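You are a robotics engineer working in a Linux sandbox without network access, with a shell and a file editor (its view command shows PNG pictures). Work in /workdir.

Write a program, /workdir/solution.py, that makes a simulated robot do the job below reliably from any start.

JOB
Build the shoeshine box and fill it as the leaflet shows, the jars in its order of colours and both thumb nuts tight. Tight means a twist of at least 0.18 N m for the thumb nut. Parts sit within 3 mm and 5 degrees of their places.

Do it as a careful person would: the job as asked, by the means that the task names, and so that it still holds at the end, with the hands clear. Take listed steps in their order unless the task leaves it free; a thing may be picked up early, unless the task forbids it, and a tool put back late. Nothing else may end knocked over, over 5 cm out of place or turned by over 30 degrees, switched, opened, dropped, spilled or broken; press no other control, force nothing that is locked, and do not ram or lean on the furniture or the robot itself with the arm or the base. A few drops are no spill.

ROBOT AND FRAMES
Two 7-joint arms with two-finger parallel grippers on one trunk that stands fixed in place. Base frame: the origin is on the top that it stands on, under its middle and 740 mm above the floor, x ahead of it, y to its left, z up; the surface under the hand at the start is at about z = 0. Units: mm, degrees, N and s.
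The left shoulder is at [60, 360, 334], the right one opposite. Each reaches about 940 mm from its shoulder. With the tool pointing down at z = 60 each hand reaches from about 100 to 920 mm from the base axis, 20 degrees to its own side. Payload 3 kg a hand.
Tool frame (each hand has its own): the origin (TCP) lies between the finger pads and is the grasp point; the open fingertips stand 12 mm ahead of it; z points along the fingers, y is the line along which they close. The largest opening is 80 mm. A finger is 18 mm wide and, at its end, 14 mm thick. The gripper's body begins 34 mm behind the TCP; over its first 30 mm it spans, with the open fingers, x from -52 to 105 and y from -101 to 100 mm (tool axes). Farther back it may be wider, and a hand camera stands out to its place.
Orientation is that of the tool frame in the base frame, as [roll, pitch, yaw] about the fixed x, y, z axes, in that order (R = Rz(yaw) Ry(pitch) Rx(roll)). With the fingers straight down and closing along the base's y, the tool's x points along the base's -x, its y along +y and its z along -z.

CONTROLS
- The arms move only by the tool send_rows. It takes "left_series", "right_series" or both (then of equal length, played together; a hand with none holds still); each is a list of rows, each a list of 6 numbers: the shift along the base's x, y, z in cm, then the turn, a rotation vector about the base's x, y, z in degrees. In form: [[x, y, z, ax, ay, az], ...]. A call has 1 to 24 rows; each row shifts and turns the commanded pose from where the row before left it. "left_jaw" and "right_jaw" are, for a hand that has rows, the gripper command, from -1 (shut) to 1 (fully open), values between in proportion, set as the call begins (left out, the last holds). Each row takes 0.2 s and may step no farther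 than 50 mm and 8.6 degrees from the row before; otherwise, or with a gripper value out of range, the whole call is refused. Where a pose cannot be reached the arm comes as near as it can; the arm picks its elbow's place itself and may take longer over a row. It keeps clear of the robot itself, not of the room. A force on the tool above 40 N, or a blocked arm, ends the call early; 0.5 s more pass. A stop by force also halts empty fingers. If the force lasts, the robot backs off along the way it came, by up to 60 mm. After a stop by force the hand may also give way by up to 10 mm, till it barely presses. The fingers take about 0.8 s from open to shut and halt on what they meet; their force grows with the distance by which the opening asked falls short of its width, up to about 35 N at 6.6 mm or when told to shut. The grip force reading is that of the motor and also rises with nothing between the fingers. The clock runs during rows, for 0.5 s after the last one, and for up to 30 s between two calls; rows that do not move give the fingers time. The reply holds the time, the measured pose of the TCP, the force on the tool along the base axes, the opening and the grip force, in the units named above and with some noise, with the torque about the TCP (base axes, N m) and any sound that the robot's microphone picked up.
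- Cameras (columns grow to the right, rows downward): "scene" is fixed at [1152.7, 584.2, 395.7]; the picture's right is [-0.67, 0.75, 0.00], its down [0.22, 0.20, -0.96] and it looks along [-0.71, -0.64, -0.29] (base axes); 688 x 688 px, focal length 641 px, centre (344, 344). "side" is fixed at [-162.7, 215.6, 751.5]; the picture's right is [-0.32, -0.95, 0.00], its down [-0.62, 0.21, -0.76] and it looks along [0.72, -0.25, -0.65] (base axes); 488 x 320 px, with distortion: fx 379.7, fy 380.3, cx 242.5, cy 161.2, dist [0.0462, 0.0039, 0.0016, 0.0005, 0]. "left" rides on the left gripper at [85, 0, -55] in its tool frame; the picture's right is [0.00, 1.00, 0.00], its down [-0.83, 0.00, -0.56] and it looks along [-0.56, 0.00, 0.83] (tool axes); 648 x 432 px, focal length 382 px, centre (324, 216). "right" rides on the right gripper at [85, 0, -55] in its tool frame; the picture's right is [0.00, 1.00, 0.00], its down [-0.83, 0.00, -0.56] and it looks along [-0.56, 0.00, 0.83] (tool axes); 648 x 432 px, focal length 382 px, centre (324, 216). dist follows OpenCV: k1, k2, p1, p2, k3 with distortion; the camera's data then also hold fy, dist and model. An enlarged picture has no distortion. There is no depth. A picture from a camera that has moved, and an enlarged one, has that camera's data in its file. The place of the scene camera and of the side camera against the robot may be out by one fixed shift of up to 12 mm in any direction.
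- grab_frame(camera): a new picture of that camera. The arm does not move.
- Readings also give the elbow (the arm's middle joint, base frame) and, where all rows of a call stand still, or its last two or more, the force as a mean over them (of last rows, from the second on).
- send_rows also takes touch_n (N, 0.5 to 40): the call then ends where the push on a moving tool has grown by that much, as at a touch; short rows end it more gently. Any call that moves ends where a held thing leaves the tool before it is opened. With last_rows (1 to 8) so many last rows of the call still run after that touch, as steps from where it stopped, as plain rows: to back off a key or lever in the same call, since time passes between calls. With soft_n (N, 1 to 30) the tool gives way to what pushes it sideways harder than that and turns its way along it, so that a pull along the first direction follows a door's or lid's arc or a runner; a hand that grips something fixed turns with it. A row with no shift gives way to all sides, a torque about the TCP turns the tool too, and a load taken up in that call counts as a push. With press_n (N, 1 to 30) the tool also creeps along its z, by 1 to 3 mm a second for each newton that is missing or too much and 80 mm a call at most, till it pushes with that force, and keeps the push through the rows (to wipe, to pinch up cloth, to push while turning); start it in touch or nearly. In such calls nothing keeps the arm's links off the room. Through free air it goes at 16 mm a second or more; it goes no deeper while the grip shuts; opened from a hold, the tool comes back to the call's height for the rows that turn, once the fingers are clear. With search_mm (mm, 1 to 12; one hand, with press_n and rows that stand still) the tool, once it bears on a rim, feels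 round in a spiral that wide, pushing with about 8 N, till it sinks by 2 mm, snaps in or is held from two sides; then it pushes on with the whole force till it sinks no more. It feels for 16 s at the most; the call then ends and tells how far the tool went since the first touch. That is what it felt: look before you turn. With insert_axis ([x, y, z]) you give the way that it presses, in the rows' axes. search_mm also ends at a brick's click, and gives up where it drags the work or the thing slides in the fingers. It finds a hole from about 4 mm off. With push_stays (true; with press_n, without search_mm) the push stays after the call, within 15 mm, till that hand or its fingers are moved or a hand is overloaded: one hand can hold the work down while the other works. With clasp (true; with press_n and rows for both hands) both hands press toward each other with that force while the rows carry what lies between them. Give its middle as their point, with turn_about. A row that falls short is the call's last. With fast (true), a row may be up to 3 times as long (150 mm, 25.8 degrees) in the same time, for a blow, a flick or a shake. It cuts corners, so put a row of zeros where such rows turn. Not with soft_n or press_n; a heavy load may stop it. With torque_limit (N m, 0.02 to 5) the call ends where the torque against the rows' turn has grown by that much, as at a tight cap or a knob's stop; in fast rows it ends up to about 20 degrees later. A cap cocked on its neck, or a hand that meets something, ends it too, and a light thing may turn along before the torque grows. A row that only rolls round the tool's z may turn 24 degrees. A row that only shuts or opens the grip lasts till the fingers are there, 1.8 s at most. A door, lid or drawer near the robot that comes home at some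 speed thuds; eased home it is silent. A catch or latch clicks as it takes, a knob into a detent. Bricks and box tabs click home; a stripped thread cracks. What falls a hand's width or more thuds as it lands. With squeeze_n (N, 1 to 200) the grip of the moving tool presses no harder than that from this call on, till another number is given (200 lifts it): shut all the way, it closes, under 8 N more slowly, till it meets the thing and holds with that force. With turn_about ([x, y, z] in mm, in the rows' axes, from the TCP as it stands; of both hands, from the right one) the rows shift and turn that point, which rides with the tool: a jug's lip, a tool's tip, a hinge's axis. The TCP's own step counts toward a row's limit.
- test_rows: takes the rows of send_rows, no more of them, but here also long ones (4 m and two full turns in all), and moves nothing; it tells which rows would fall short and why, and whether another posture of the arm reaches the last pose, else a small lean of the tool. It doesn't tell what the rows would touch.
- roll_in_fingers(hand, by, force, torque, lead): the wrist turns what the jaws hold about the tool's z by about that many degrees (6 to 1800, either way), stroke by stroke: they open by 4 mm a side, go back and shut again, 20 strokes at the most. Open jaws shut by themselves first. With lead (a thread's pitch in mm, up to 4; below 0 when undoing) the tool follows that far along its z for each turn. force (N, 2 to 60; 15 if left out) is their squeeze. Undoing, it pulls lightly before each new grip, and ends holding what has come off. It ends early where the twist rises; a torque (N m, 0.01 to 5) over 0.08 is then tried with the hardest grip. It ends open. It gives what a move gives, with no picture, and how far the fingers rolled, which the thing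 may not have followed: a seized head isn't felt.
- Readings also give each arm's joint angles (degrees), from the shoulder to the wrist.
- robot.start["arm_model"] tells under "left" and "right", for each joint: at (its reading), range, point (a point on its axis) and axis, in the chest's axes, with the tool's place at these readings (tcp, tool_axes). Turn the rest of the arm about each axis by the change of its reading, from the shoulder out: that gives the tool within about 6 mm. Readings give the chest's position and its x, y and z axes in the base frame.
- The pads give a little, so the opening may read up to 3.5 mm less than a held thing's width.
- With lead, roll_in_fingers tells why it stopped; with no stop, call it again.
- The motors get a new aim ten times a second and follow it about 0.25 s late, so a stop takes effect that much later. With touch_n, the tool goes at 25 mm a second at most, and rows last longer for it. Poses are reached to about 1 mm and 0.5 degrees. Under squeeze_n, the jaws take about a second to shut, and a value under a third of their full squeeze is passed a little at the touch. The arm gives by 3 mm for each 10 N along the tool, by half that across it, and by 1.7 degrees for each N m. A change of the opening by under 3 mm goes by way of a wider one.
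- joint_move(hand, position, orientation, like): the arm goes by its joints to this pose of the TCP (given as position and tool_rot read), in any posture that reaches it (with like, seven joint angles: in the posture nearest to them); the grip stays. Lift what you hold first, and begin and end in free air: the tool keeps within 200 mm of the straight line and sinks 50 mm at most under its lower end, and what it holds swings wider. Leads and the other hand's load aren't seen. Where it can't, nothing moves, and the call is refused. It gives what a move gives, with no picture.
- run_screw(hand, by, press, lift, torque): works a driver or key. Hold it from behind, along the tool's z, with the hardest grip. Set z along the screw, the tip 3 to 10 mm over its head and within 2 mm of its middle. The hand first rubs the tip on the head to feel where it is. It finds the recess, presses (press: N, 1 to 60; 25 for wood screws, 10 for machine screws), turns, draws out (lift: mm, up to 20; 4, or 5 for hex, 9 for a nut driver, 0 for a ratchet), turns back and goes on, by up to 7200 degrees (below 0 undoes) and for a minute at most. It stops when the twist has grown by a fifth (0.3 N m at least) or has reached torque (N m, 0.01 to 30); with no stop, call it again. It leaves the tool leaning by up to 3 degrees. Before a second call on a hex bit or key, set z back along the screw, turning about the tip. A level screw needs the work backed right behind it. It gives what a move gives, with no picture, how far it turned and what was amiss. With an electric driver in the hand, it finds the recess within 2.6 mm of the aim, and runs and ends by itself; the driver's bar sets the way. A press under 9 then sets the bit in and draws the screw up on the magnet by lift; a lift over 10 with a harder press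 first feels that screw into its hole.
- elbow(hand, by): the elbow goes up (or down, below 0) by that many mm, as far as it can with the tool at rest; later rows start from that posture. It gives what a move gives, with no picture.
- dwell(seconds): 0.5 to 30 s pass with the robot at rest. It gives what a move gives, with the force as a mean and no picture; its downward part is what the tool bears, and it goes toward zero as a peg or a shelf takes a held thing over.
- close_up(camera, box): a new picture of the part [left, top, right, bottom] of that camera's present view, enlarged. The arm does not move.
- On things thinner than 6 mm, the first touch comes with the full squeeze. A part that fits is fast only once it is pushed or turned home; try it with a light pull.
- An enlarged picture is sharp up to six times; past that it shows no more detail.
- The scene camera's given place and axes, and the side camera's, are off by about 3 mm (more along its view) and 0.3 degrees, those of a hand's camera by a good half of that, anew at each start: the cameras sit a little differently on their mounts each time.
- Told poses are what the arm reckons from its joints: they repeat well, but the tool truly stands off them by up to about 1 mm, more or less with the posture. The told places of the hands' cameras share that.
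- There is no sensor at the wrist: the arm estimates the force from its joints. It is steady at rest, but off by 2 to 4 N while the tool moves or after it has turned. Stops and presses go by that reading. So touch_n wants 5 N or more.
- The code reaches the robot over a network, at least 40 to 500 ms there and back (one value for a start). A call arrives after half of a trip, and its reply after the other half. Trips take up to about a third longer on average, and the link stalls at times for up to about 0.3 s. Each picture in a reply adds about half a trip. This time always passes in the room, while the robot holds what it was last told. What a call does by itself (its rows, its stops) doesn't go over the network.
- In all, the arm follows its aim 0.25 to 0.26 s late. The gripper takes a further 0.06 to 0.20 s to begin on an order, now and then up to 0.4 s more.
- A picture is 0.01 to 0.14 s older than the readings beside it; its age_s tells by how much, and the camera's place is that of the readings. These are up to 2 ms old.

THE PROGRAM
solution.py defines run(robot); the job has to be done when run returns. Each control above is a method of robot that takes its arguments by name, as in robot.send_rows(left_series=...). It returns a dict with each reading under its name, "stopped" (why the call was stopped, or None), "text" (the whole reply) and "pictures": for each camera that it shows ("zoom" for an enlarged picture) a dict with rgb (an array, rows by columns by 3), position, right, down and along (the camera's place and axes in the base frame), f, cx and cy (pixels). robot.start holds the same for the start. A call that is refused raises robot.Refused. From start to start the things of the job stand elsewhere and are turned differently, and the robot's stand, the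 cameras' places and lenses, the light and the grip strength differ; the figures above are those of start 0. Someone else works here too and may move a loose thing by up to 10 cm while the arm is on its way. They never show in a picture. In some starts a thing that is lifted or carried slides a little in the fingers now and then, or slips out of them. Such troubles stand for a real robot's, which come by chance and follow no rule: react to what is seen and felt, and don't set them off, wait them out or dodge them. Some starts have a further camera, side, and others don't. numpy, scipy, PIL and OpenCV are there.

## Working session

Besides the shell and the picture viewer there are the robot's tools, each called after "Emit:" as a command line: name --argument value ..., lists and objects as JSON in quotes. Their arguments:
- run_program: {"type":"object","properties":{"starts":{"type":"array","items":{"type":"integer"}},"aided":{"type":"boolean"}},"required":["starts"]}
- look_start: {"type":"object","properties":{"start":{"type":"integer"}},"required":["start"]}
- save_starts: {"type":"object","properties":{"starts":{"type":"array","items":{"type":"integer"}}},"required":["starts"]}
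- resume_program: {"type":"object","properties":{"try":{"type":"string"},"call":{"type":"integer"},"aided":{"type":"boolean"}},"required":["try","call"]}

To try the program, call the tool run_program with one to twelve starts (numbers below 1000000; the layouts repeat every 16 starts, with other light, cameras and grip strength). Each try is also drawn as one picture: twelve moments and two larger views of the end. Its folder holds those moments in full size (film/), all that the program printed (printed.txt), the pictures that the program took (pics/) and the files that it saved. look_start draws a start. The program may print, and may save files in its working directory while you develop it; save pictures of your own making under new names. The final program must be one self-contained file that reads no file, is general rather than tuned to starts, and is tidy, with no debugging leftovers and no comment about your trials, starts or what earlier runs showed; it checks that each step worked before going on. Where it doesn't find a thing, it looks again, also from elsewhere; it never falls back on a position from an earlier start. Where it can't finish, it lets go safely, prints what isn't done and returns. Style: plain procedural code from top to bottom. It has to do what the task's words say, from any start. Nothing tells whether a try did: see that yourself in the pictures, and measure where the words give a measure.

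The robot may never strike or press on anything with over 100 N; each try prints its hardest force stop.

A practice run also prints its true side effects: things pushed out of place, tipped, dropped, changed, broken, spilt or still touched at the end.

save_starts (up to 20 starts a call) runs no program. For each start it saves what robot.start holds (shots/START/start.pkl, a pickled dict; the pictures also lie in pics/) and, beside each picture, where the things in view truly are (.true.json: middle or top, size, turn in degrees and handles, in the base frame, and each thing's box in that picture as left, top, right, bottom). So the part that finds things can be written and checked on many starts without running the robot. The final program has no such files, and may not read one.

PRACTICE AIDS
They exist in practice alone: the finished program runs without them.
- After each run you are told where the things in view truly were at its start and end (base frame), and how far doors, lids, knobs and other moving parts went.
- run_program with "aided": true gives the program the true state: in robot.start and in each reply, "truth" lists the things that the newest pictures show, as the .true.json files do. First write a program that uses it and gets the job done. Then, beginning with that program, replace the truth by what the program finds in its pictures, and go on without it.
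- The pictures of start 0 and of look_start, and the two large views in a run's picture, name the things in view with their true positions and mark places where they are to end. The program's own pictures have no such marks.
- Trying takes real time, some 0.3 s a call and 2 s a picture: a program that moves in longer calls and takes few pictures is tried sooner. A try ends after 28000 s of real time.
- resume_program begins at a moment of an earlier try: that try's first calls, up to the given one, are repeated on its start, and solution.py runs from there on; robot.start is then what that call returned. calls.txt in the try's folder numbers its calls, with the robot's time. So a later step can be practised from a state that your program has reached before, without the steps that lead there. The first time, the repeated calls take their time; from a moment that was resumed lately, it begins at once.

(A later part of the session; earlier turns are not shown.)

```bash
cd /workdir/dev; ls; cat mk.sh; wc -l *.py; cat p5_job.py
```

```text
dbg.py
hook.py
meas.py
mk.sh
off.py
old
p1_shapes.py
p1b_models.py
p2_fit.py
p3_find.py
p4_move.py
p5_job.py
rep.py
show.py
t2.py
t_col.py
t_find.py
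t_mount.py
x1.py
x_short.py
#!/bin/sh
# mk.sh [extra files]: dev build;  mk.sh final: clean build
cd /workdir/dev
if [ "$1" = final ]; then cat p1_shapes.py p1b_models.py p2_fit.py p3_find.py p4_move.py p5_job.py > ../solution.py
else cat p1_shapes.py p1b_models.py p2_fit.py p3_find.py p4_move.py p5_job.py hook.py "$@" > ../solution.py; fi
cd ..; python3 -c "import solution" ; rm -rf __pycache__
   12 dbg.py
   71 hook.py
   27 meas.py
   48 off.py
  119 p1_shapes.py
   80 p1b_models.py
  215 p2_fit.py
  136 p3_find.py
  174 p4_move.py
  334 p5_job.py
   12 rep.py
    8 show.py
   13 t2.py
   17 t_col.py
   20 t_find.py
   24 t_mount.py
    1 x1.py
    4 x_short.py
 1315 total
# ---------------------------------------------------------------- the kit

def handling(rest, turns, grips=(), width=0, wide=0, loose=0, entry=0, span=0):
    """What handling a kind of part needs.

    rest: its height as laid out; turns: how many turns about its upright leave it the same;
    grips: (x, z, yaw, tilt) of the tool on it; width, wide, loose: the opening that holds it, that takes it
    and that lets it go; entry: how far it sinks into its place; span: how far out its fitting ends lie.
    """
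    return {"rest": rest, "turns": [turn(z=360 * k / turns) for k in range(turns)],
            "grips": [shift(x, 0, z) @ pointing_down(yaw, tilt) for x, z, yaw, tilt in grips],
            "width": width, "wide": wide, "loose": loose, "entry": entry, "ends": lattice((-span, span), (0,), (0,))}


KINDS = {
    "frame": handling(0, 2),
    "leaflet": handling(2, 1),
    "jar holder": handling(9, 2, [(28, 17, 0, 0)], 56, 70, 66, 12, 104),
    "brush holder": handling(9, 2, [(28, 18, 0, 0)], 56, 68, 59, 12, 104),
    "jar": handling(9, 24, [(0, 40, 0, 0)], 45, 62, 52, 16),
    "dauber": handling(9, 24, [(0, 86, 0, 0)], 24.6, 42, 36, 16),
    "brush": handling(9, 2, [(0, 36, 0, 0)], 40, 54, 47, 16, 55),
    "end panel": handling(9, 2, [(16, 120, 0, 0)], 6, 24, 14, 56, 70),
    "side panel": handling(9, 2, [(34, 48, 0, 20)], 6, 24, 12, 56, 124),
    "top bar": handling(17, 2, [(20, 11, 0, 20)], 44, 60, 60, 26, 112),
    "nut": handling(9, 12, [(0, 14.5, 15, 0)], 26, 40, 40, 14),
    "footrest": handling(12, 1, [(-18, 30, 0, 0), (-18, 30, 180, 0)], 36, 56, 56, 10.5, 35),
}
# Where each hand looks first, and for what: name, kind and paint.
LOOKOUTS = [
    ("left", 510, 230, [("jar holder", "jar holder", "wood"), ("brush holder", "brush holder", "wood"),
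                        ("black jar", "jar", "black"), ("red jar", "jar", "red"), ("blue jar", "jar", "blue"),
                        ("brush", "brush", "pale wood"),
                        ("first dauber", "dauber", "bristle"), ("second dauber", "dauber", "bristle")]),
    ("left", 350, 60, [("leaflet", "leaflet", "paper")]),
    ("right", 480, -110, [("frame", "frame", "wood")]),
    ("right", 510, -410, [("top bar", "top bar", "wood"), ("footrest", "footrest", "iron"),
                          ("first nut", "nut", "brass"), ("second nut", "nut", "brass"),
                          ("first side panel", "side panel", "dark wood"),
                          ("second side panel", "side panel", "dark wood"),
                          ("first end panel", "end panel", "dark wood"),
                          ("second end panel", "end panel", "dark wood")]),
]
COLOURS = ("black", "red", "blue")
PLAN_DISCS = carry(turn(x=LEAFLET_SLOPE), lattice((99.5, 126.5, 153.5), (31,), (0,)))

# How far things may be off when they are fitted: three shifts and three turns.
LYING = (4, 4, 3, 0.3, 0.3, 3)
LEANING = (3, 3, 3, 1.5, 1.5, 2)
HELD = (2, 0.5, 2, 0.5, 3, 0.7)
FRAME = (2, 2, 1, 0.2, 0.2, 0.5)
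SCENE = (4, 4, 4, 0.15, 0.15, 0.15)
FOUND = 0.35    # the least likeness from afar
SEEN = 0.5      # and from near by


def steps_for(colours):
    """The leaflet's steps: each part's name and its place on the frame."""
    return [("jar holder", shift(0, -36, 14)), ("brush holder", shift(0, 36, 14)),
            *[(colour + " jar", shift(x, -36, 14)) for colour, x in zip(colours, (-68, 0, 68))],
            ("brush", shift(0, 36, 14)), ("first dauber", shift(-85, 36, 14)), ("second dauber", shift(85, 36, 14)),
            ("first end panel", shift(129, 0, 14) @ turn(z=90)), ("second end panel", shift(-129, 0, 14) @ turn(z=90)),
            ("first side panel", shift(0, 75, 14)), ("second side panel", shift(0, -75, 14)),
            ("top bar", shift(0, 0, 136)),
            ("first nut", shift(112, 0, 148)), ("second nut", shift(-112, 0, 148)),
            ("footrest", shift(0, 0, 137.5))]


def kind_of(name):
    return KINDS[things[name]["kind"]]


# ---------------------------------------------------------------- finding things

def search(views, name, x, y, reach):
    """Looks for a thing around a place in the views and tells whether it is there."""
    radius = min(length(shape_of(name)["corners"][:, :2]).max(), 120)
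    yaws = np.arange(0, 360 / len(kind_of(name)["turns"]), np.degrees(5 / radius))
    poses = [shift(x, y, kind_of(name)["rest"]) @ turn(z=yaw) for yaw in yaws]
    offsets = lattice(np.arange(-reach, reach, 4), np.arange(-reach, reach, 4), (0,))
    return settle_on_best(views, name, scan(views, name, poses, offsets, 2, 6), LYING, 6) > FOUND


def free_hand(y):
    """The hand on that side of the table, or the other if it holds something."""
    hand = "left" if y > -60 else "right"
    return other_hand(hand) if sum(thing["on"] == hand for thing in things.values()) > 1 else hand


def locate(robot, name):
    """Looks for a thing where it was last, then around there, then over the rest of the table."""
    attach(name, None)
    last = pose_of(name)
    places = [last[:2, 3] + step for step in ((0, 0), (0, 130), (0, -130))] + [lookout[1:3] for lookout in LOOKOUTS]
    for x, y in np.clip(places, (340, -500), (640, 400)):
        hand = free_hand(y)
        park(robot, other_hand(hand))
        if search(look_over(robot, hand, x, y, 420), name, x, y, 180):
            spins = [pose_of(name) @ spin for spin in kind_of(name)["turns"]]
            things[name]["pose"] = min(spins, key=lambda pose: length(difference(last, pose)[3:]))
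            return True
        things[name]["pose"] = last
    return False


def read_colours(robot):
    """The order of the jars' colours in the leaflet's plan, or None."""
    x, y, _ = carry(pose_of("leaflet"), PLAN_DISCS[1])
    for distance in (340, 420):
        park(robot, other_hand(free_hand(y)))
        views = look_over(robot, free_hand(y), x + 70, y, distance)
        if settle_on_best(views, "leaflet", [pose_of("leaflet")], LYING, 6) > SEEN:
            for view in views:
                discs = colours_at(view, project(view, carry(pose_of("leaflet"), PLAN_DISCS))[0][None])[0]
                redness = (discs[:, 0] - discs[:, 2]) / discs.sum(axis=1)
                if np.diff(np.sort(redness)).min() > 0.08:
                    return [("blue", "black", "red")[rank] for rank in np.argsort(np.argsort(redness))]
        locate(robot, "leaflet")
    return None


def calibrate_scene(robot):
    """Finds the scene camera's true place from the things that the hands have found."""
    parts = [name for name in things if not things[name]["on"]]
    view = zoom(robot, "scene", np.vstack([carry(pose_of(name), shape_of(name)["corners"]) for name in parts]))
    results = []
    for guess in lattice((-9, 0, 9), (-9, 0, 9), (0,)):
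        mounts["scene"] = shift(*guess)
        fit([view], {"scene": (8, 8, 8, 0.3, 0.3, 0.3)}, 9)
        results.append((sum(support(view, name)[0] for name in parts), mounts["scene"]))
    mounts["scene"] = max(results, key=lambda result: result[0])[1]


def survey(robot):
    """Finds everything of the job. Returns what is missing, if anything is."""
    for hand, x, y, wanted in LOOKOUTS:
        park(robot, other_hand(hand))
        views = look_over(robot, hand, x, y, 450)
        if np.allclose(mounts[hand], np.eye(4)):
            calibrate_mount(robot, hand)
        for name, kind, paint in wanted:
            things[name] = {"kind": kind, "paint": paint, "on": None, "pose": shift(x, y)}
            if not search(views, name, x, y, 220):
                things[name]["pose"] = shift(x - 40, y)
                if not locate(robot, name):
                    return name
    if pose_of("frame")[:3, 0] @ pose_of("leaflet")[:3, 0] < 0:
        things["frame"]["pose"] = pose_of("frame") @ turn(z=180)
    calibrate_scene(robot)
    return None


# ---------------------------------------------------------------- taking a part

def ease(hand, tool, width, obstacles):
    """How well the hand can work at this pose: by the room around it and the turn of its wrist."""
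    twist = abs(difference(pointing_down(WRIST_MIDDLE[hand]), tool)[5])
    return gap(obstacles, carry(tool, hand_model(width)["skin"]), 14) - twist / 30 - max(twist - 110, 0)


def plan_grip(hand, name, target):
    """The tool's pose on the part, and which of its like turns to take where it lies and where it goes."""
    kind, obstacles = kind_of(name), surroundings(hand, but=name)
    plans = []
    for grip in kind["grips"]:
        ends = [max(((ease(hand, pose @ spin @ grip, kind[width], obstacles), spin) for spin in kind["turns"]),
                    key=lambda end: end[0]) for pose, width in ((pose_of(name), "wide"), (target, "loose"))]
        plans.append((ends[0][0] + ends[1][0], grip, ends[0][1], ends[1][1]))
    return max(plans, key=lambda plan: plan[0])[1:]


def levelled(pose):
    return shift(*pose[:3, 3]) @ turn(z=heading(pose))


def holds(hand, name):
    return abs(opening(hand) - kind_of(name)["width"]) < 3 + 0.15 * kind_of(name)["width"]


def take(robot, hand, name, grip):
    """Measures the part from two sides, grips it and lifts it. Tells whether that worked."""
    views = []
    cross_over(robot, hand, shift(z=70) @ pose_of(name) @ grip @ shift(y=40), **jaw(hand, kind_of(name)["wide"]))
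    for guesses in (lattice((-7, 0, 7), (0,), (-8, 0, 8)), lattice((0,), (0,), (-4, 0, 4))):
        if views:
            travel(robot, hand, shift(z=35) @ pose_of(name) @ grip)
        views.append(snap(robot, hand))
        poses = [pose_of(name) @ shift(*guess) for guess in guesses]
        if settle_on_best(views, name, poses, LYING if lean(poses[0]) < 1.5 else LEANING, 6) < SEEN:
            return False
    goal = pose_of(name) @ grip
    move(robot, hand, [shift(z=25) @ goal, goal], 5, touch_n=10)
    if tool_pose(hand)[2, 3] < goal[2, 3] + 3:
        trim(robot, hand, goal, lattice((-30, 30), (0,), (0,)), 1.0)
        set_jaws(robot, hand, 0)
        if holds(hand, name):
            things[name].update(on=hand, pose=inverse(grip))
            lift(robot, hand, 30, 8)
            if holds(hand, name):
                return True
    let_go(robot, hand, name, None)
    return False


def let_go(robot, hand, name, carrier):
    set_jaws(robot, hand, max(kind_of(name)["loose"], opening(hand)))
    attach(name, carrier)
    lift(robot, hand, 45, 15)


# ---------------------------------------------------------------- putting a part in its place

def frame_likeness(view):
    scores, extents = np.array([support(view, name) for name in things if "frame" in (name, things[name]["on"])]).T
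    return (scores @ extents + 30) / (extents.sum() + 30)


def measure(robot, hand, name, guesses, spread):
    """Measures a part against the frame with the hand's camera and the scene camera. Returns its likeness."""
    corners = np.vstack([carry(pose_of(thing), shape_of(thing)["corners"]) for thing in ("frame", name)])
    views = [snap(robot, hand), zoom(robot, "scene", corners)]
    things["frame"]["pose"] = at_height(levelled(pose_of("frame")), 0)
    fit(views, {"frame": FRAME, "scene": SCENE}, 6)
    if frame_likeness(views[1]) < FOUND:
        return None
    settle_on_best(views, name, guesses, spread, 5)
    fit(views, {name: spread, "frame": FRAME, "scene": SCENE}, 2)
    return likeness(views, name)


def slid_poses(hand, name):
    """How a part may have slid and turned between the pads."""
    return [tool_pose(hand) @ shift(x, 0, z) @ turn(y=angle) @ things[name]["pose"]
            for x, angle, z in lattice((-7, 0, 7), (-6, 0, 6), (0, 6))]


def lower(robot, hand, depth):
    count = int(depth / 2.5) + 1
    return send(robot, hand, [(0, 0, -depth / count, 0, 0, 0)] * count, touch_n=10)


def put(robot, hand, name, place):
    """Carries the held part to its place and lowers it in. Tells whether it went in."""
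    entry = kind_of(name)["entry"]

    def goal(height):
        return shift(z=height) @ pose_of("frame") @ place @ inverse(things[name]["pose"])

    def height():
        return tool_pose(hand)[2, 3] - goal(0)[2, 3]

    cross_over(robot, hand, goal(entry + 20))
    for _ in range(7):
        score = measure(robot, hand, name, slid_poses(hand, name), HELD) if holds(hand, name) else 0
        if score is None and locate(robot, "frame"):
            park(robot, other_hand(hand))
            cross_over(robot, hand, goal(entry + 20))
            continue
        if not score or not holds(hand, name):
            return False
        miss = difference(tool_pose(hand), goal(entry + 6))
        if length(miss) > 5:
            move(robot, hand, [goal(max(height(), entry + 10)), goal(entry + 6)], 15)
            continue
        move(robot, hand, [goal(entry + 2)])
        trim(robot, hand, goal(entry + 2), carry(things[name]["pose"], kind_of(name)["ends"]), 0.6)
        lower(robot, hand, height() + 2)
        if height() < entry - 4:
            if height() > 2 and things[name]["kind"] != "nut":
                lower(robot, hand, height() + 2)
            return True
        move(robot, hand, [goal(entry + 6)])
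    return False


def tighten(robot, hand):
    """Runs the held nut down its rod and tells whether it came to the twist asked for."""
    wrist = readings[hand + "_joint angles"][6]
    for _ in range(6):
        stopped = note(robot.roll_in_fingers(hand=hand, by=1800, lead=1.25, torque=0.27))["stopped"]
        if stopped:
            break
    lift(robot, hand, 30, 15)
    send(robot, hand, [(0, 0, 0, 0, 0, (readings[hand + "_joint angles"][6] - wrist) / 24)] * 24)
    return "twist" in (stopped or "")


def sits(name, place):
    """Whether a part on the frame is at its place."""
    pose = inverse(place) @ things[name]["pose"]
    return length(carry(pose, kind_of(name)["ends"]) - kind_of(name)["ends"]).max() < 2.7 and lean(pose) < 4


def install(robot, name, place):
    """Brings a part to its place, over again if it is gone, slips or sits badly. Tells whether it is there."""
    for _ in range(5):
        hand = free_hand(pose_of(name)[1, 3])
        park(robot, other_hand(hand))
        grip, here, there = plan_grip(hand, name, pose_of("frame") @ place)
        things[name]["pose"] = things[name]["pose"] @ here
        if take(robot, hand, name, grip):
            if put(robot, hand, name, place @ there):
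                attach(name, "frame")
                fast = things[name]["kind"] != "nut" or tighten(robot, hand)
                let_go(robot, hand, name, "frame")
                score = measure(robot, hand, name, [pose_of(name), pose_of("frame") @ place @ there], LEANING)
                if score and score > SEEN and sits(name, place @ there) and fast:
                    return True
            elif holds(hand, name):
                return False
        if not locate(robot, name):
            return False
    return False


def begin(robot):
    for store in (things, mounts, readings):
        store.clear()
    note(robot.start)
    mounts.update({camera: np.eye(4) for camera in (*HANDS, "scene")})
    things.update({hand + " hand": {"kind": "hand", "on": hand, "pose": np.eye(4)} for hand in HANDS})


def run(robot):
    begin(robot)
    missing = survey(robot)
    colours = None if missing else read_colours(robot)
    print(missing, colours)
    for name, place in steps_for(colours):
        if not install(robot, name, place):
            print("Not done:", name)
            break
    for hand in HANDS:
        park(robot, hand)
```

```bash
cd /workdir/dev; cat p4_move.py; cat hook.py; cat x_short.py
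```

```text
# ---------------------------------------------------------------- moving

WRIST_MIDDLE = {"left": 100.0, "right": 260.0}
LOWEST_WAY = 50.0   # clears the boards with their racks and stands


def pointing_down(yaw, tilt=0.0):
    """The tool pointing down with its camera toward yaw; tilt swings the camera's view toward straight down."""
    return turn(z=yaw) @ turn(x=180) @ turn(y=tilt)


PARKED = {"left": shift(400, 480, 380) @ pointing_down(150), "right": shift(450, -450, 380) @ pointing_down(230)}


def note(reply):
    readings.update({key: value for key, value in reply.items() if key != "pictures"})
    return reply


def as_row(step):
    return (np.asarray(step) * [0.1, 0.1, 0.1, 1, 1, 1]).tolist()


def send(robot, hand, steps, **options):
    """Sends steps (mm and degrees) to one arm and tells why they were stopped, if they were."""
    rows = [as_row(step) for step in steps]
    for first in range(0, len(rows), 24):
        stopped = note(robot.send_rows(**{hand + "_series": rows[first:first + 24]}, **options))["stopped"]
        if stopped:
            return stopped
    return None


def between(hand, start, end, shares):
    """Poses on the straight way between two, with the wrist turning through the middle of its range."""
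    middle = pointing_down(WRIST_MIDDLE[hand])
    first, last = difference(middle, start), difference(middle, end)
    steps = [first + share * (last - first) for share in shares]
    return [shift(*step[:3]) @ turn(*step[3:]) @ middle for step in steps]


def move(robot, hand, goals, stride=40.0, **options):
    """Takes the tool through the poses, by at most stride mm a row."""
    path = [tool_pose(hand)]
    for goal in goals:
        halfway = difference(path[-1], between(hand, path[-1], goal, [0.5])[0])
        count = int(max(2 * length(halfway[:3]) / stride, 2 * length(halfway[3:]) / 8)) + 1
        sizes = np.array([0.4] + [1] * count + [0.4] if count > 1 else [1])
        path += between(hand, path[-1], goal, np.cumsum(sizes) / sizes.sum())
    return send(robot, hand, [difference(a, b) for a, b in zip(path, path[1:])], **options)


def trim(robot, hand, goal, points, tolerance):
    """Corrects the tool till these points (tool frame) are within the tolerance of where the goal puts them."""
    for _ in range(4):
        if length((carry(tool_pose(hand), points) - carry(goal, points)) * [1, 1, 0.3]).max() < tolerance:
            return
        send(robot, hand, [0.6 * difference(tool_pose(hand), goal).clip(-4, 4)])


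def jaw(hand, width):
    return {hand + "_jaw": float(np.clip(width / 40 - 1, -1, 1))}


def set_jaws(robot, hand, width):
    send(robot, hand, [np.zeros(6)] * 2, **jaw(hand, width))


def surroundings(hand, but=None):
    """The faces of everything that doesn't move with this hand."""
    return cKDTree(np.vstack([carry(pose_of(name), shape_of(name)["skin"]) for name in things
                              if name != but and things[name]["on"] != hand]), balanced_tree=False)


def gap(obstacles, points, enough):
    return min(obstacles.query(points, distance_upper_bound=enough)[0].min(), enough)


def at_height(pose, height):
    return shift(z=height - pose[2, 3]) @ pose


def cross_over(robot, hand, goal, **options):
    """Goes up and across to above the goal, as low as the things on the way allow."""
    start, obstacles = tool_pose(hand), surroundings(hand)
    load = np.vstack([carry(thing["pose"], shape_of(name)["skin"][::3]) for name, thing in things.items()
                      if thing["on"] == hand])
    way = between(hand, start, goal, np.linspace(0, 1, int(length(difference(start, goal)) / 15) + 2))
    swept = np.vstack([carry(at_height(pose, 0), load) for pose in way])
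    height = max(start[2, 3], goal[2, 3], LOWEST_WAY - swept[:, 2].min())
    while height < 400 and gap(obstacles, swept + [0, 0, height], 18) < 18:
        height += 15
    return move(robot, hand, [at_height(start, height), at_height(goal, height)], **options)


def travel(robot, hand, goal, **options):
    stopped = cross_over(robot, hand, goal, **options)
    return stopped or (move(robot, hand, [goal]) if tool_pose(hand)[2, 3] > goal[2, 3] + 5 else None)


def lift(robot, hand, height, stride):
    return move(robot, hand, [shift(z=height) @ tool_pose(hand)], stride)


def in_reach(robot, hand, goal):
    way = between(hand, tool_pose(hand), goal, (0, 0.5, 1))
    rows = [as_row(difference(a, b)) for a, b in zip(way, way[1:])]
    return "row 2" not in robot.test_rows(**{hand + "_series": rows})["text"]


def park(robot, hand):
    if length(difference(tool_pose(hand), PARKED[hand])) > 30:
        travel(robot, hand, PARKED[hand])


def other_hand(hand):
    return HANDS[hand == "left"]


# ---------------------------------------------------------------- looking

CAMERA_PLACE = np.array([85.0, 0.0, -55.0])
CAMERA_SLANT = 34.15


def snap(robot, camera):
    return make_view(note(robot.grab_frame(camera=camera))["pictures"][camera], camera)


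def zoom(robot, camera, points):
    """An enlarged picture that just takes in the points."""
    whole = make_view(robot.start["pictures"][camera], camera)
    if camera in HANDS:
        whole["told"] = tool_pose(camera) @ shift(*CAMERA_PLACE) @ turn(y=-CAMERA_SLANT) @ turn(z=90)
    full = np.array(whole["image"].shape[1::-1])
    pixels = project(whole, points)[0].clip(0, full)
    size = full * np.clip(((np.ptp(pixels, axis=0) + 16) / full).max(), 1 / 6, 1)
    corner = ((pixels.min(0) + pixels.max(0) - size) / 2).clip(0, full - size)
    box = [int(round(value)) for value in (*corner, *(corner + size))]
    return make_view(note(robot.close_up(camera=camera, box=box))["pictures"]["zoom"], camera)


def look_over(robot, hand, x, y, distance):
    """Two pictures of a place on the table, from above and a little to either side."""
    views = []
    for side in (1, -1):
        camera = shift(x, y) @ turn(x=7 * side, y=8 * side) @ shift(z=distance)
        for yaw in (180, WRIST_MIDDLE[hand], 2 * WRIST_MIDDLE[hand] - 180):
            tool = camera @ pointing_down(yaw, CAMERA_SLANT) @ shift(*-CAMERA_PLACE)
            if in_reach(robot, hand, tool):
                travel(robot, hand, tool, **jaw(hand, 80))
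                break
        views.append(snap(robot, hand))
    return views


def calibrate_mount(robot, hand):
    """Finds how the camera sits on the hand from where it shows the open fingers."""
    name = hand + " hand"
    pads = [lattice((-9, 9), (side * 37, side * 62), (-10, 14)) for side in (-1, 1)]
    views = [zoom(robot, hand, carry(tool_pose(hand), pad)) for pad in pads]
    results = []
    for guess in lattice((-2, 2), (-3, 0, 3), (0,)):
        things[name]["pose"] = shift(*guess)
        fit(views, {name: (3, 3, 3, 0.08, 0.08, 0.08)}, 5)
        results.append((min(support(view, name, 0.2)[0] for view in views), things[name]["pose"]))
    score, pose = max(results, key=lambda result: result[0])
    things[name]["pose"] = np.eye(4)
    if score > 0.5:
        seat = inverse(views[0]["tools"][hand]) @ views[0]["told"]
        mounts[hand] = inverse(seat) @ inverse(pose) @ seat
    return score > 0.5




# ================= development hooks =================
import re,pickle,copy,time,traceback
np.set_printoptions(suppress=True,linewidth=220,precision=2)
LOG=[];CNT=[0]
class Spy:
    def __init__(s,r): s.r=r; s.start=r.start; s.Refused=r.Refused
    def __getattr__(s,k):
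        f=getattr(s.r,k)
        def g(**a):
            r=f(**a); CNT[0]+=1
            if k not in('grab_frame','close_up','test_rows'):
                h=a.get('hand') or ('left' if 'left_series' in a else 'right')
                o={x:(round(y,2) if isinstance(y,float) else y) for x,y in a.items() if 'series' not in x and x!='hand'}
                print(f"    #{CNT[0]} {r['time_s']:.0f}s {k[:4]} {h[0]}{len(a.get(h+'_series',[]))}",o or '',np.array(r[h+'_position']),np.array(r[h+'_tool_rot']),'F',np.array(r[h+'_ft_force']),'w',r[h+'_gripper_width'],*[re.sub(r': the force on the tool changed by as much.*',' touch',l) for l in r['text'].split('\n') if not l.startswith(('left_','right_','chest','time','taken')) and 'joints allow' not in l])
            return r
        return g
_mv=make_view
def make_view(p,c):
    v=_mv(p,c); v['call']=CNT[0]; v['jpg']=cv2.imencode('.png',np.asarray(p['rgb']))[1]; return v
def _light(v): return {k:x for k,x in v.items() if k not in('image','maps')}
_fit=fit; QUIET=[0]
def fit(views,spreads,reach):
    before=copy.deepcopy((things,mounts)); r=_fit(views,spreads,reach)
    if not QUIET[0]:
        LOG.append(dict(views=[_light(v) for v in views],before=before,after=copy.deepcopy((things,mounts)),spreads=spreads,reach=reach,readings=dict(readings)))
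        print(f"   fit{len(LOG)-1}",'; '.join(f"{n} d{difference(np.eye(4),inverse(before[0][n]['pose'])@things[n]['pose']).round(1)} s{r[n][:3].max():.2f} {[round(support(v,n)[0],2) for v in views]}" for n in spreads if n in things and max(spreads[n])>.02))
    return r
def quiet(name):
    f=globals()[name]
    def g(*a,**k):
        QUIET[0]+=1
        try: return f(*a,**k)
        finally: QUIET[0]-=1
    globals()[name]=g
for _n in('calibrate_mount','calibrate_scene'): quiet(_n)
_sob=settle_on_best
def settle_on_best(views,name,poses,spread,reach):
    before=copy.deepcopy((things,mounts)); QUIET[0]+=1
    try: r=_sob(views,name,poses,spread,reach)
    finally: QUIET[0]-=1
    LOG.append(dict(views=[_light(v) for v in views],before=before,after=copy.deepcopy((things,mounts)),name=name,poses=poses,spread=spread,reach=reach,readings=dict(readings)))
    print(f"   best{len(LOG)-1} {name} on {things[name]['on']} L={r:.2f} d{difference(np.eye(4),inverse(before[0][name]['pose'])@things[name]['pose']).round(1)} at {pose_of(name)[:3,3].round(0)} lean {lean(pose_of(name)):.0f}")
    return r
EVENTS=[]
def watch(fn,bad):
    f=globals()[fn]
    def g(*a,**k):
        r=f(*a,**k); t=f"{fn}({','.join(x for x in a if isinstance(x,str))})={round(r,2) if isinstance(r,float) else r}"
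        if fn=='sits': t+=str(difference(np.eye(4),inverse(a[1])@things[a[0]]['pose']).round(1))
        print('  >',t)
        if bad(r): EVENTS.append(f'#{CNT[0]} '+t)
        return r
    globals()[fn]=g
for _n in('take','put','sits','tighten'): watch(_n,lambda r:not r)
watch('locate',lambda r:True); watch('measure',lambda r:not r or r<.5)
_install=install;STATES={}
def install(robot,name,*a,**k):
    print('==',name,'after call',CNT[0]); STATES[name]=(CNT[0],copy.deepcopy((things,mounts)))
    if name==globals().get('STOP_AT'): raise KeyboardInterrupt
    return _install(robot,name,*a,**k)
_run=run
import contextlib
def run(robot):
    with open('trace.txt','w') as f, contextlib.redirect_stdout(f):
        try: globals().get('experiment',_run)(Spy(robot))
        except KeyboardInterrupt: pass
        except Exception: print(traceback.format_exc()); EVENTS.append('CRASH')
    pickle.dump(dict(log=LOG,states=STATES),open('log.pkl','wb'))
    print('last:',list(STATES)[-1:],'; '.join(EVENTS)[:400])
_sits=sits
def sits(name,place): return _sits(name,place@shift(z=7 if 'nut' in name else 0))
def tighten(robot,hand):
    note(robot.roll_in_fingers(hand=hand,by=140,lead=1.25,torque=0.27)); return True
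```

```bash
cd /workdir/dev; cat p1_shapes.py p1b_models.py
```

```text
"""Builds the shoeshine box and fills it as its leaflet shows.

Every part is found and measured by fitting a wire model of it to the edges in
the cameras' pictures. Poses are 4 x 4 matrices; units are mm, degrees and N.
"""
from functools import lru_cache

import cv2
import numpy as np
from scipy.spatial import ConvexHull, cKDTree
from scipy.spatial.transform import Rotation

HANDS = ("left", "right")


# ---------------------------------------------------------------- poses

def shift(x=0.0, y=0.0, z=0.0):
    pose = np.eye(4)
    pose[:3, 3] = x, y, z
    return pose


def turn(x=0.0, y=0.0, z=0.0):
    pose = np.eye(4)
    pose[:3, :3] = Rotation.from_rotvec([x, y, z], degrees=True).as_matrix()
    return pose


def inverse(pose):
    return np.linalg.inv(pose)


def carry(pose, points):
    points = np.asarray(points, float)
    return (points.reshape(-1, 3) @ pose[:3, :3].T + pose[:3, 3]).reshape(points.shape)


def difference(start, end):
    """The shift and the rotation vector that lead from one pose to another."""
    spin = Rotation.from_matrix(end[:3, :3] @ start[:3, :3].T).as_rotvec(degrees=True)
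    return np.concatenate([end[:3, 3] - start[:3, 3], spin])


def length(vector):
    return np.linalg.norm(vector, axis=-1)


def heading(pose):
    return np.degrees(np.arctan2(pose[1, 0], pose[0, 0]))


def lean(pose):
    return np.degrees(np.arccos(np.clip(pose[2, 2], -1, 1)))


# ---------------------------------------------------------------- wire models
# A piece is (lines, tubes, solids): straight edges, upright cylinders whose
# outline depends on the view, and the corners of convex bodies that hide things.

def loop(outline, z):
    corners = [(x, y, z) for x, y in outline]
    return list(zip(corners, corners[1:] + corners[:1])), [], []


def circle(x, y, radius, sides=32):
    angles = np.arange(sides) * 2 * np.pi / sides
    return [(x + radius * np.cos(a), y + radius * np.sin(a)) for a in angles]


def rectangle(x0, x1, y0, y1):
    return [(x0, y0), (x1, y0), (x1, y1), (x0, y1)]


def bulk(outline, z0, z1):
    return [], [], [[(x, y, z) for x, y in outline for z in (z0, z1)]]


def prism(outline, z0, z1):
    uprights = [((x, y, z0), (x, y, z1)) for x, y in outline]
    return loop(outline, z0)[0] + loop(outline, z1)[0] + uprights, [], bulk(outline, z0, z1)[2]


def tube(x, y, radius, z0, z1):
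    return [], [(x, y, radius, z0, z1)], bulk(circle(x, y, radius, 20), z0, z1)[2]


def stood_up(piece, angle):
    lines, _, solids = piece
    return list(carry(turn(x=angle), lines)), [], [carry(turn(x=angle), s) for s in solids]


def skin(corners):
    """Points some 3 mm apart on the faces of a convex body."""
    points = []
    for a, b, c in corners[ConvexHull(corners).simplices]:
        u, v = np.meshgrid(*(np.linspace(0, 1, int(length(side) / 3) + 2) for side in (b - a, c - a)))
        inside = u + v <= 1
        points.append(a + np.outer(u[inside], b - a) + np.outer(v[inside], c - a))
    points = np.vstack(points)
    return points[np.unique((points // 3) @ [1, 1e3, 1e6], return_index=True)[1]]


def model(pieces):
    """Joins pieces and samples their edges."""
    points, tangents, spans = [], [], []
    for start, end in np.array([line for piece in pieces for line in piece[0]], float):
        size = length(end - start)
        count = int(size / 0.83) + 1
        points.append(start + np.outer((np.arange(count) + 0.5) / count, end - start))
        tangents.append(np.tile((end - start) / size, (count, 1)))
        spans.append(np.full(count, size / count))
    solids = [np.array(solid, float) for piece in pieces for solid in piece[2]]
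    return {"points": np.vstack(points), "tangents": np.vstack(tangents), "spans": np.concatenate(spans),
            "tubes": [t for piece in pieces for t in piece[1]],
            "solids": [np.unique(ConvexHull(s).equations.round(4), axis=0) for s in solids],
            "corners": np.vstack(solids), "skin": np.vstack([skin(solid) for solid in solids])}


def frame_model():
    post = [(0, 0), (22, 0), (22, 7.55), (15, 7.55), (15, 14.35), (22, 14.35),
            (22, 22), (14.35, 22), (14.35, 15), (7.55, 15), (7.55, 22), (0, 22)]
    blocks = [(0, 22, 0, 7.55), (0, 7.55, 0, 22), (0, 15, 0, 15), (14.35, 22, 14.35, 22)]
    pieces = [prism(rectangle(-140, 140, -86, 86), 0, 13.2)]
    for sx in (-1, 1):
        pieces += [tube(sx * 112, 0, 3, 14, 160), loop(circle(sx * 112, 0, 3), 147)]
        for sy in (-1, 1):
            outlines = [[(sx * (140 - x), sy * (86 - y)) for x, y in outline]
                        for outline in [post] + [rectangle(*block) for block in blocks]]
            pieces += [tube(sx * 104, sy * 36, 3, 14, 22), (prism(outlines[0], 14, 70)[0], [], [])]
            pieces += [bulk(outline, 14, 70) for outline in outlines[1:]]
    return model(pieces)


def plate_model(half_length, half_width, height, holes, pockets=()):
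    outlines = [circle(x, 0, radius) for x, radius in holes] + list(pockets)
    return model([prism(rectangle(-half_length, half_length, -half_width, half_width), 0, height)]
                 + [loop(outline, height) for outline in outlines])


def brush_model():
    angles = np.radians([90 * quarter + a for quarter in range(4) for a in np.linspace(0.01, 89.99, 7)])
    outline = np.array([(48.5 * np.sign(x) + 14 * x, 6 * np.sign(y) + 14 * y)
                        for x, y in zip(np.cos(angles), np.sin(angles))])
    return model([loop(outline, 22), loop(outline, 33.5), bulk(outline, 22, 33.5), bulk(outline * [0.94, 0.8], 0, 22)])


def footrest_model():
    half = [(-72, 0), (-66, 15), (-57, 20), (-48, 21), (-18, 16.2), (30, 27.7), (54, 24), (66, 13.5)]
    sole = half + [(72, 0)] + [(x, -y) for x, y in half[:0:-1]]
    ribs = [(-62.3, 14), (-53.7, 17), (-45, 17), (-36.3, 15.5), (3.9, 17.7), (12.9, 19.8),
            (21.9, 22), (30.9, 23.8), (39.9, 22.7), (48.9, 21.3), (57.9, 17.3)]
    pieces = [loop(sole, 31.25), loop(sole, 23.2)]
    pieces += [loop(rectangle(x - 1.25, x + 1.25, -y, y), 32) for x, y in ribs]
    for side in (-1, 1):
        pieces += [bulk([(x, y) for x, y in sole if side * (x + 18) >= 0], 23.2, 31.25),
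                   tube(35 * side, 0, 8.5, 10.5, 24), tube(35 * side, 0, 3.8, 0, 10.5)]
    return model(pieces)


@lru_cache(maxsize=64)
def hand_model(width):
    pieces = [bulk(rectangle(-21, 21, -101, 101), -100, -34), bulk(rectangle(-53, -29, -18, 18), -80, -43),
              bulk(rectangle(70, 110, -13, 13), -80, -48), bulk(circle(0, 0, 50, 12), -220, -100)]
    edges = [[(8.7, 9.5, -5.5), (8.7, 9.5, 10)], [(8.7, 14.47, -5.5), (8.7, 14.3, 10)],
             [(8.7, 1, 10.05), (8.7, 9, 10.05)], [(8.7, 8.07, -5.5), (-8, 8.07, -5.5)],
             [(-8.7, 1, -5.5), (-8.7, 8, -5.5)], [(8.7, 15.86, -5.5), (10.5, 25.1, -22)]]
    pad = bulk(rectangle(-8.7, 8.7, 0, 14.4), -5.5, 11.5)[2][0]
    shank = [(side * x, y, z) for side in (-1, 1) for x, y, z in
             [(8.7, 8.1, -5.5), (8.7, 15.8, -5.5), (10.5, 18, -22), (10.5, 25, -22), (10.5, 18, -34), (10.5, 25, -34)]]
    for side in (-1, 1):
        finger = np.diag([1, side, 1, 1]) @ shift(y=width / 2)
        pieces.append((list(carry(finger, edges)), [], [carry(finger, pad), carry(finger, shank)]))
    return model(pieces)


LEAFLET_SLOPE = 60.5
MODELS = {
    "frame": frame_model(),
    "jar holder": plate_model(114, 28, 16, [(-104, 3.25), (-68, 23.3), (0, 23.3), (68, 23.3), (104, 3.25)]),
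    "brush holder": plate_model(114, 28, 16, [(-104, 3.25), (-85, 6.25), (85, 6.25), (104, 3.25)],
                                [rectangle(-63.5, 63.5, -21, 21)]),
    "top bar": plate_model(136, 22, 12, [(-112, 3.3), (-35, 4), (35, 4), (112, 3.3)]),
    "side panel": plate_model(123.8, 2.85, 50, []),
    "end panel": model([stood_up(prism([(-70.5, 0), (70.5, 0), (70.5, 59.5), (22.5, 122), (-22.5, 122),
                                        (-70.5, 59.5)], -2.85, 2.85), 90)]),
    "jar": model([tube(0, 0, 22.7, 0, 32), tube(0, 0, 22.5, 33, 47.4), loop(circle(0, 0, 22.5, 48), 47.4),
                  loop(circle(0, 0, 22.7, 48), 8.6), loop(circle(0, 0, 22.7, 48), 27)]),
    "dauber": model([tube(0, 0, 6, 0, 77), loop(circle(0, 0, 6), 0.5), tube(0, 0, 12.3, 77, 86),
                     loop(circle(0, 0, 12.3), 77), loop(circle(0, 0, 12.3), 86), bulk(circle(0, 0, 11.5, 12), 85, 103)]),
    "brush": brush_model(),
    "nut": model([prism(circle(0, 0, 13.45, 12), 5, 14), loop(circle(0, 0, 3), 14), tube(0, 0, 7, 0, 5)]),
    "footrest": footrest_model(),
    "leaflet": model([stood_up(piece, LEAFLET_SLOPE) for piece in (
        (loop(rectangle(-211, 211, 0, 299), 0)[0], [], bulk(rectangle(-211, 211, 0, 299), -3, 0)[2]),
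        loop(rectangle(71, 182, 13.5, 81.5), 0))]),
}
```

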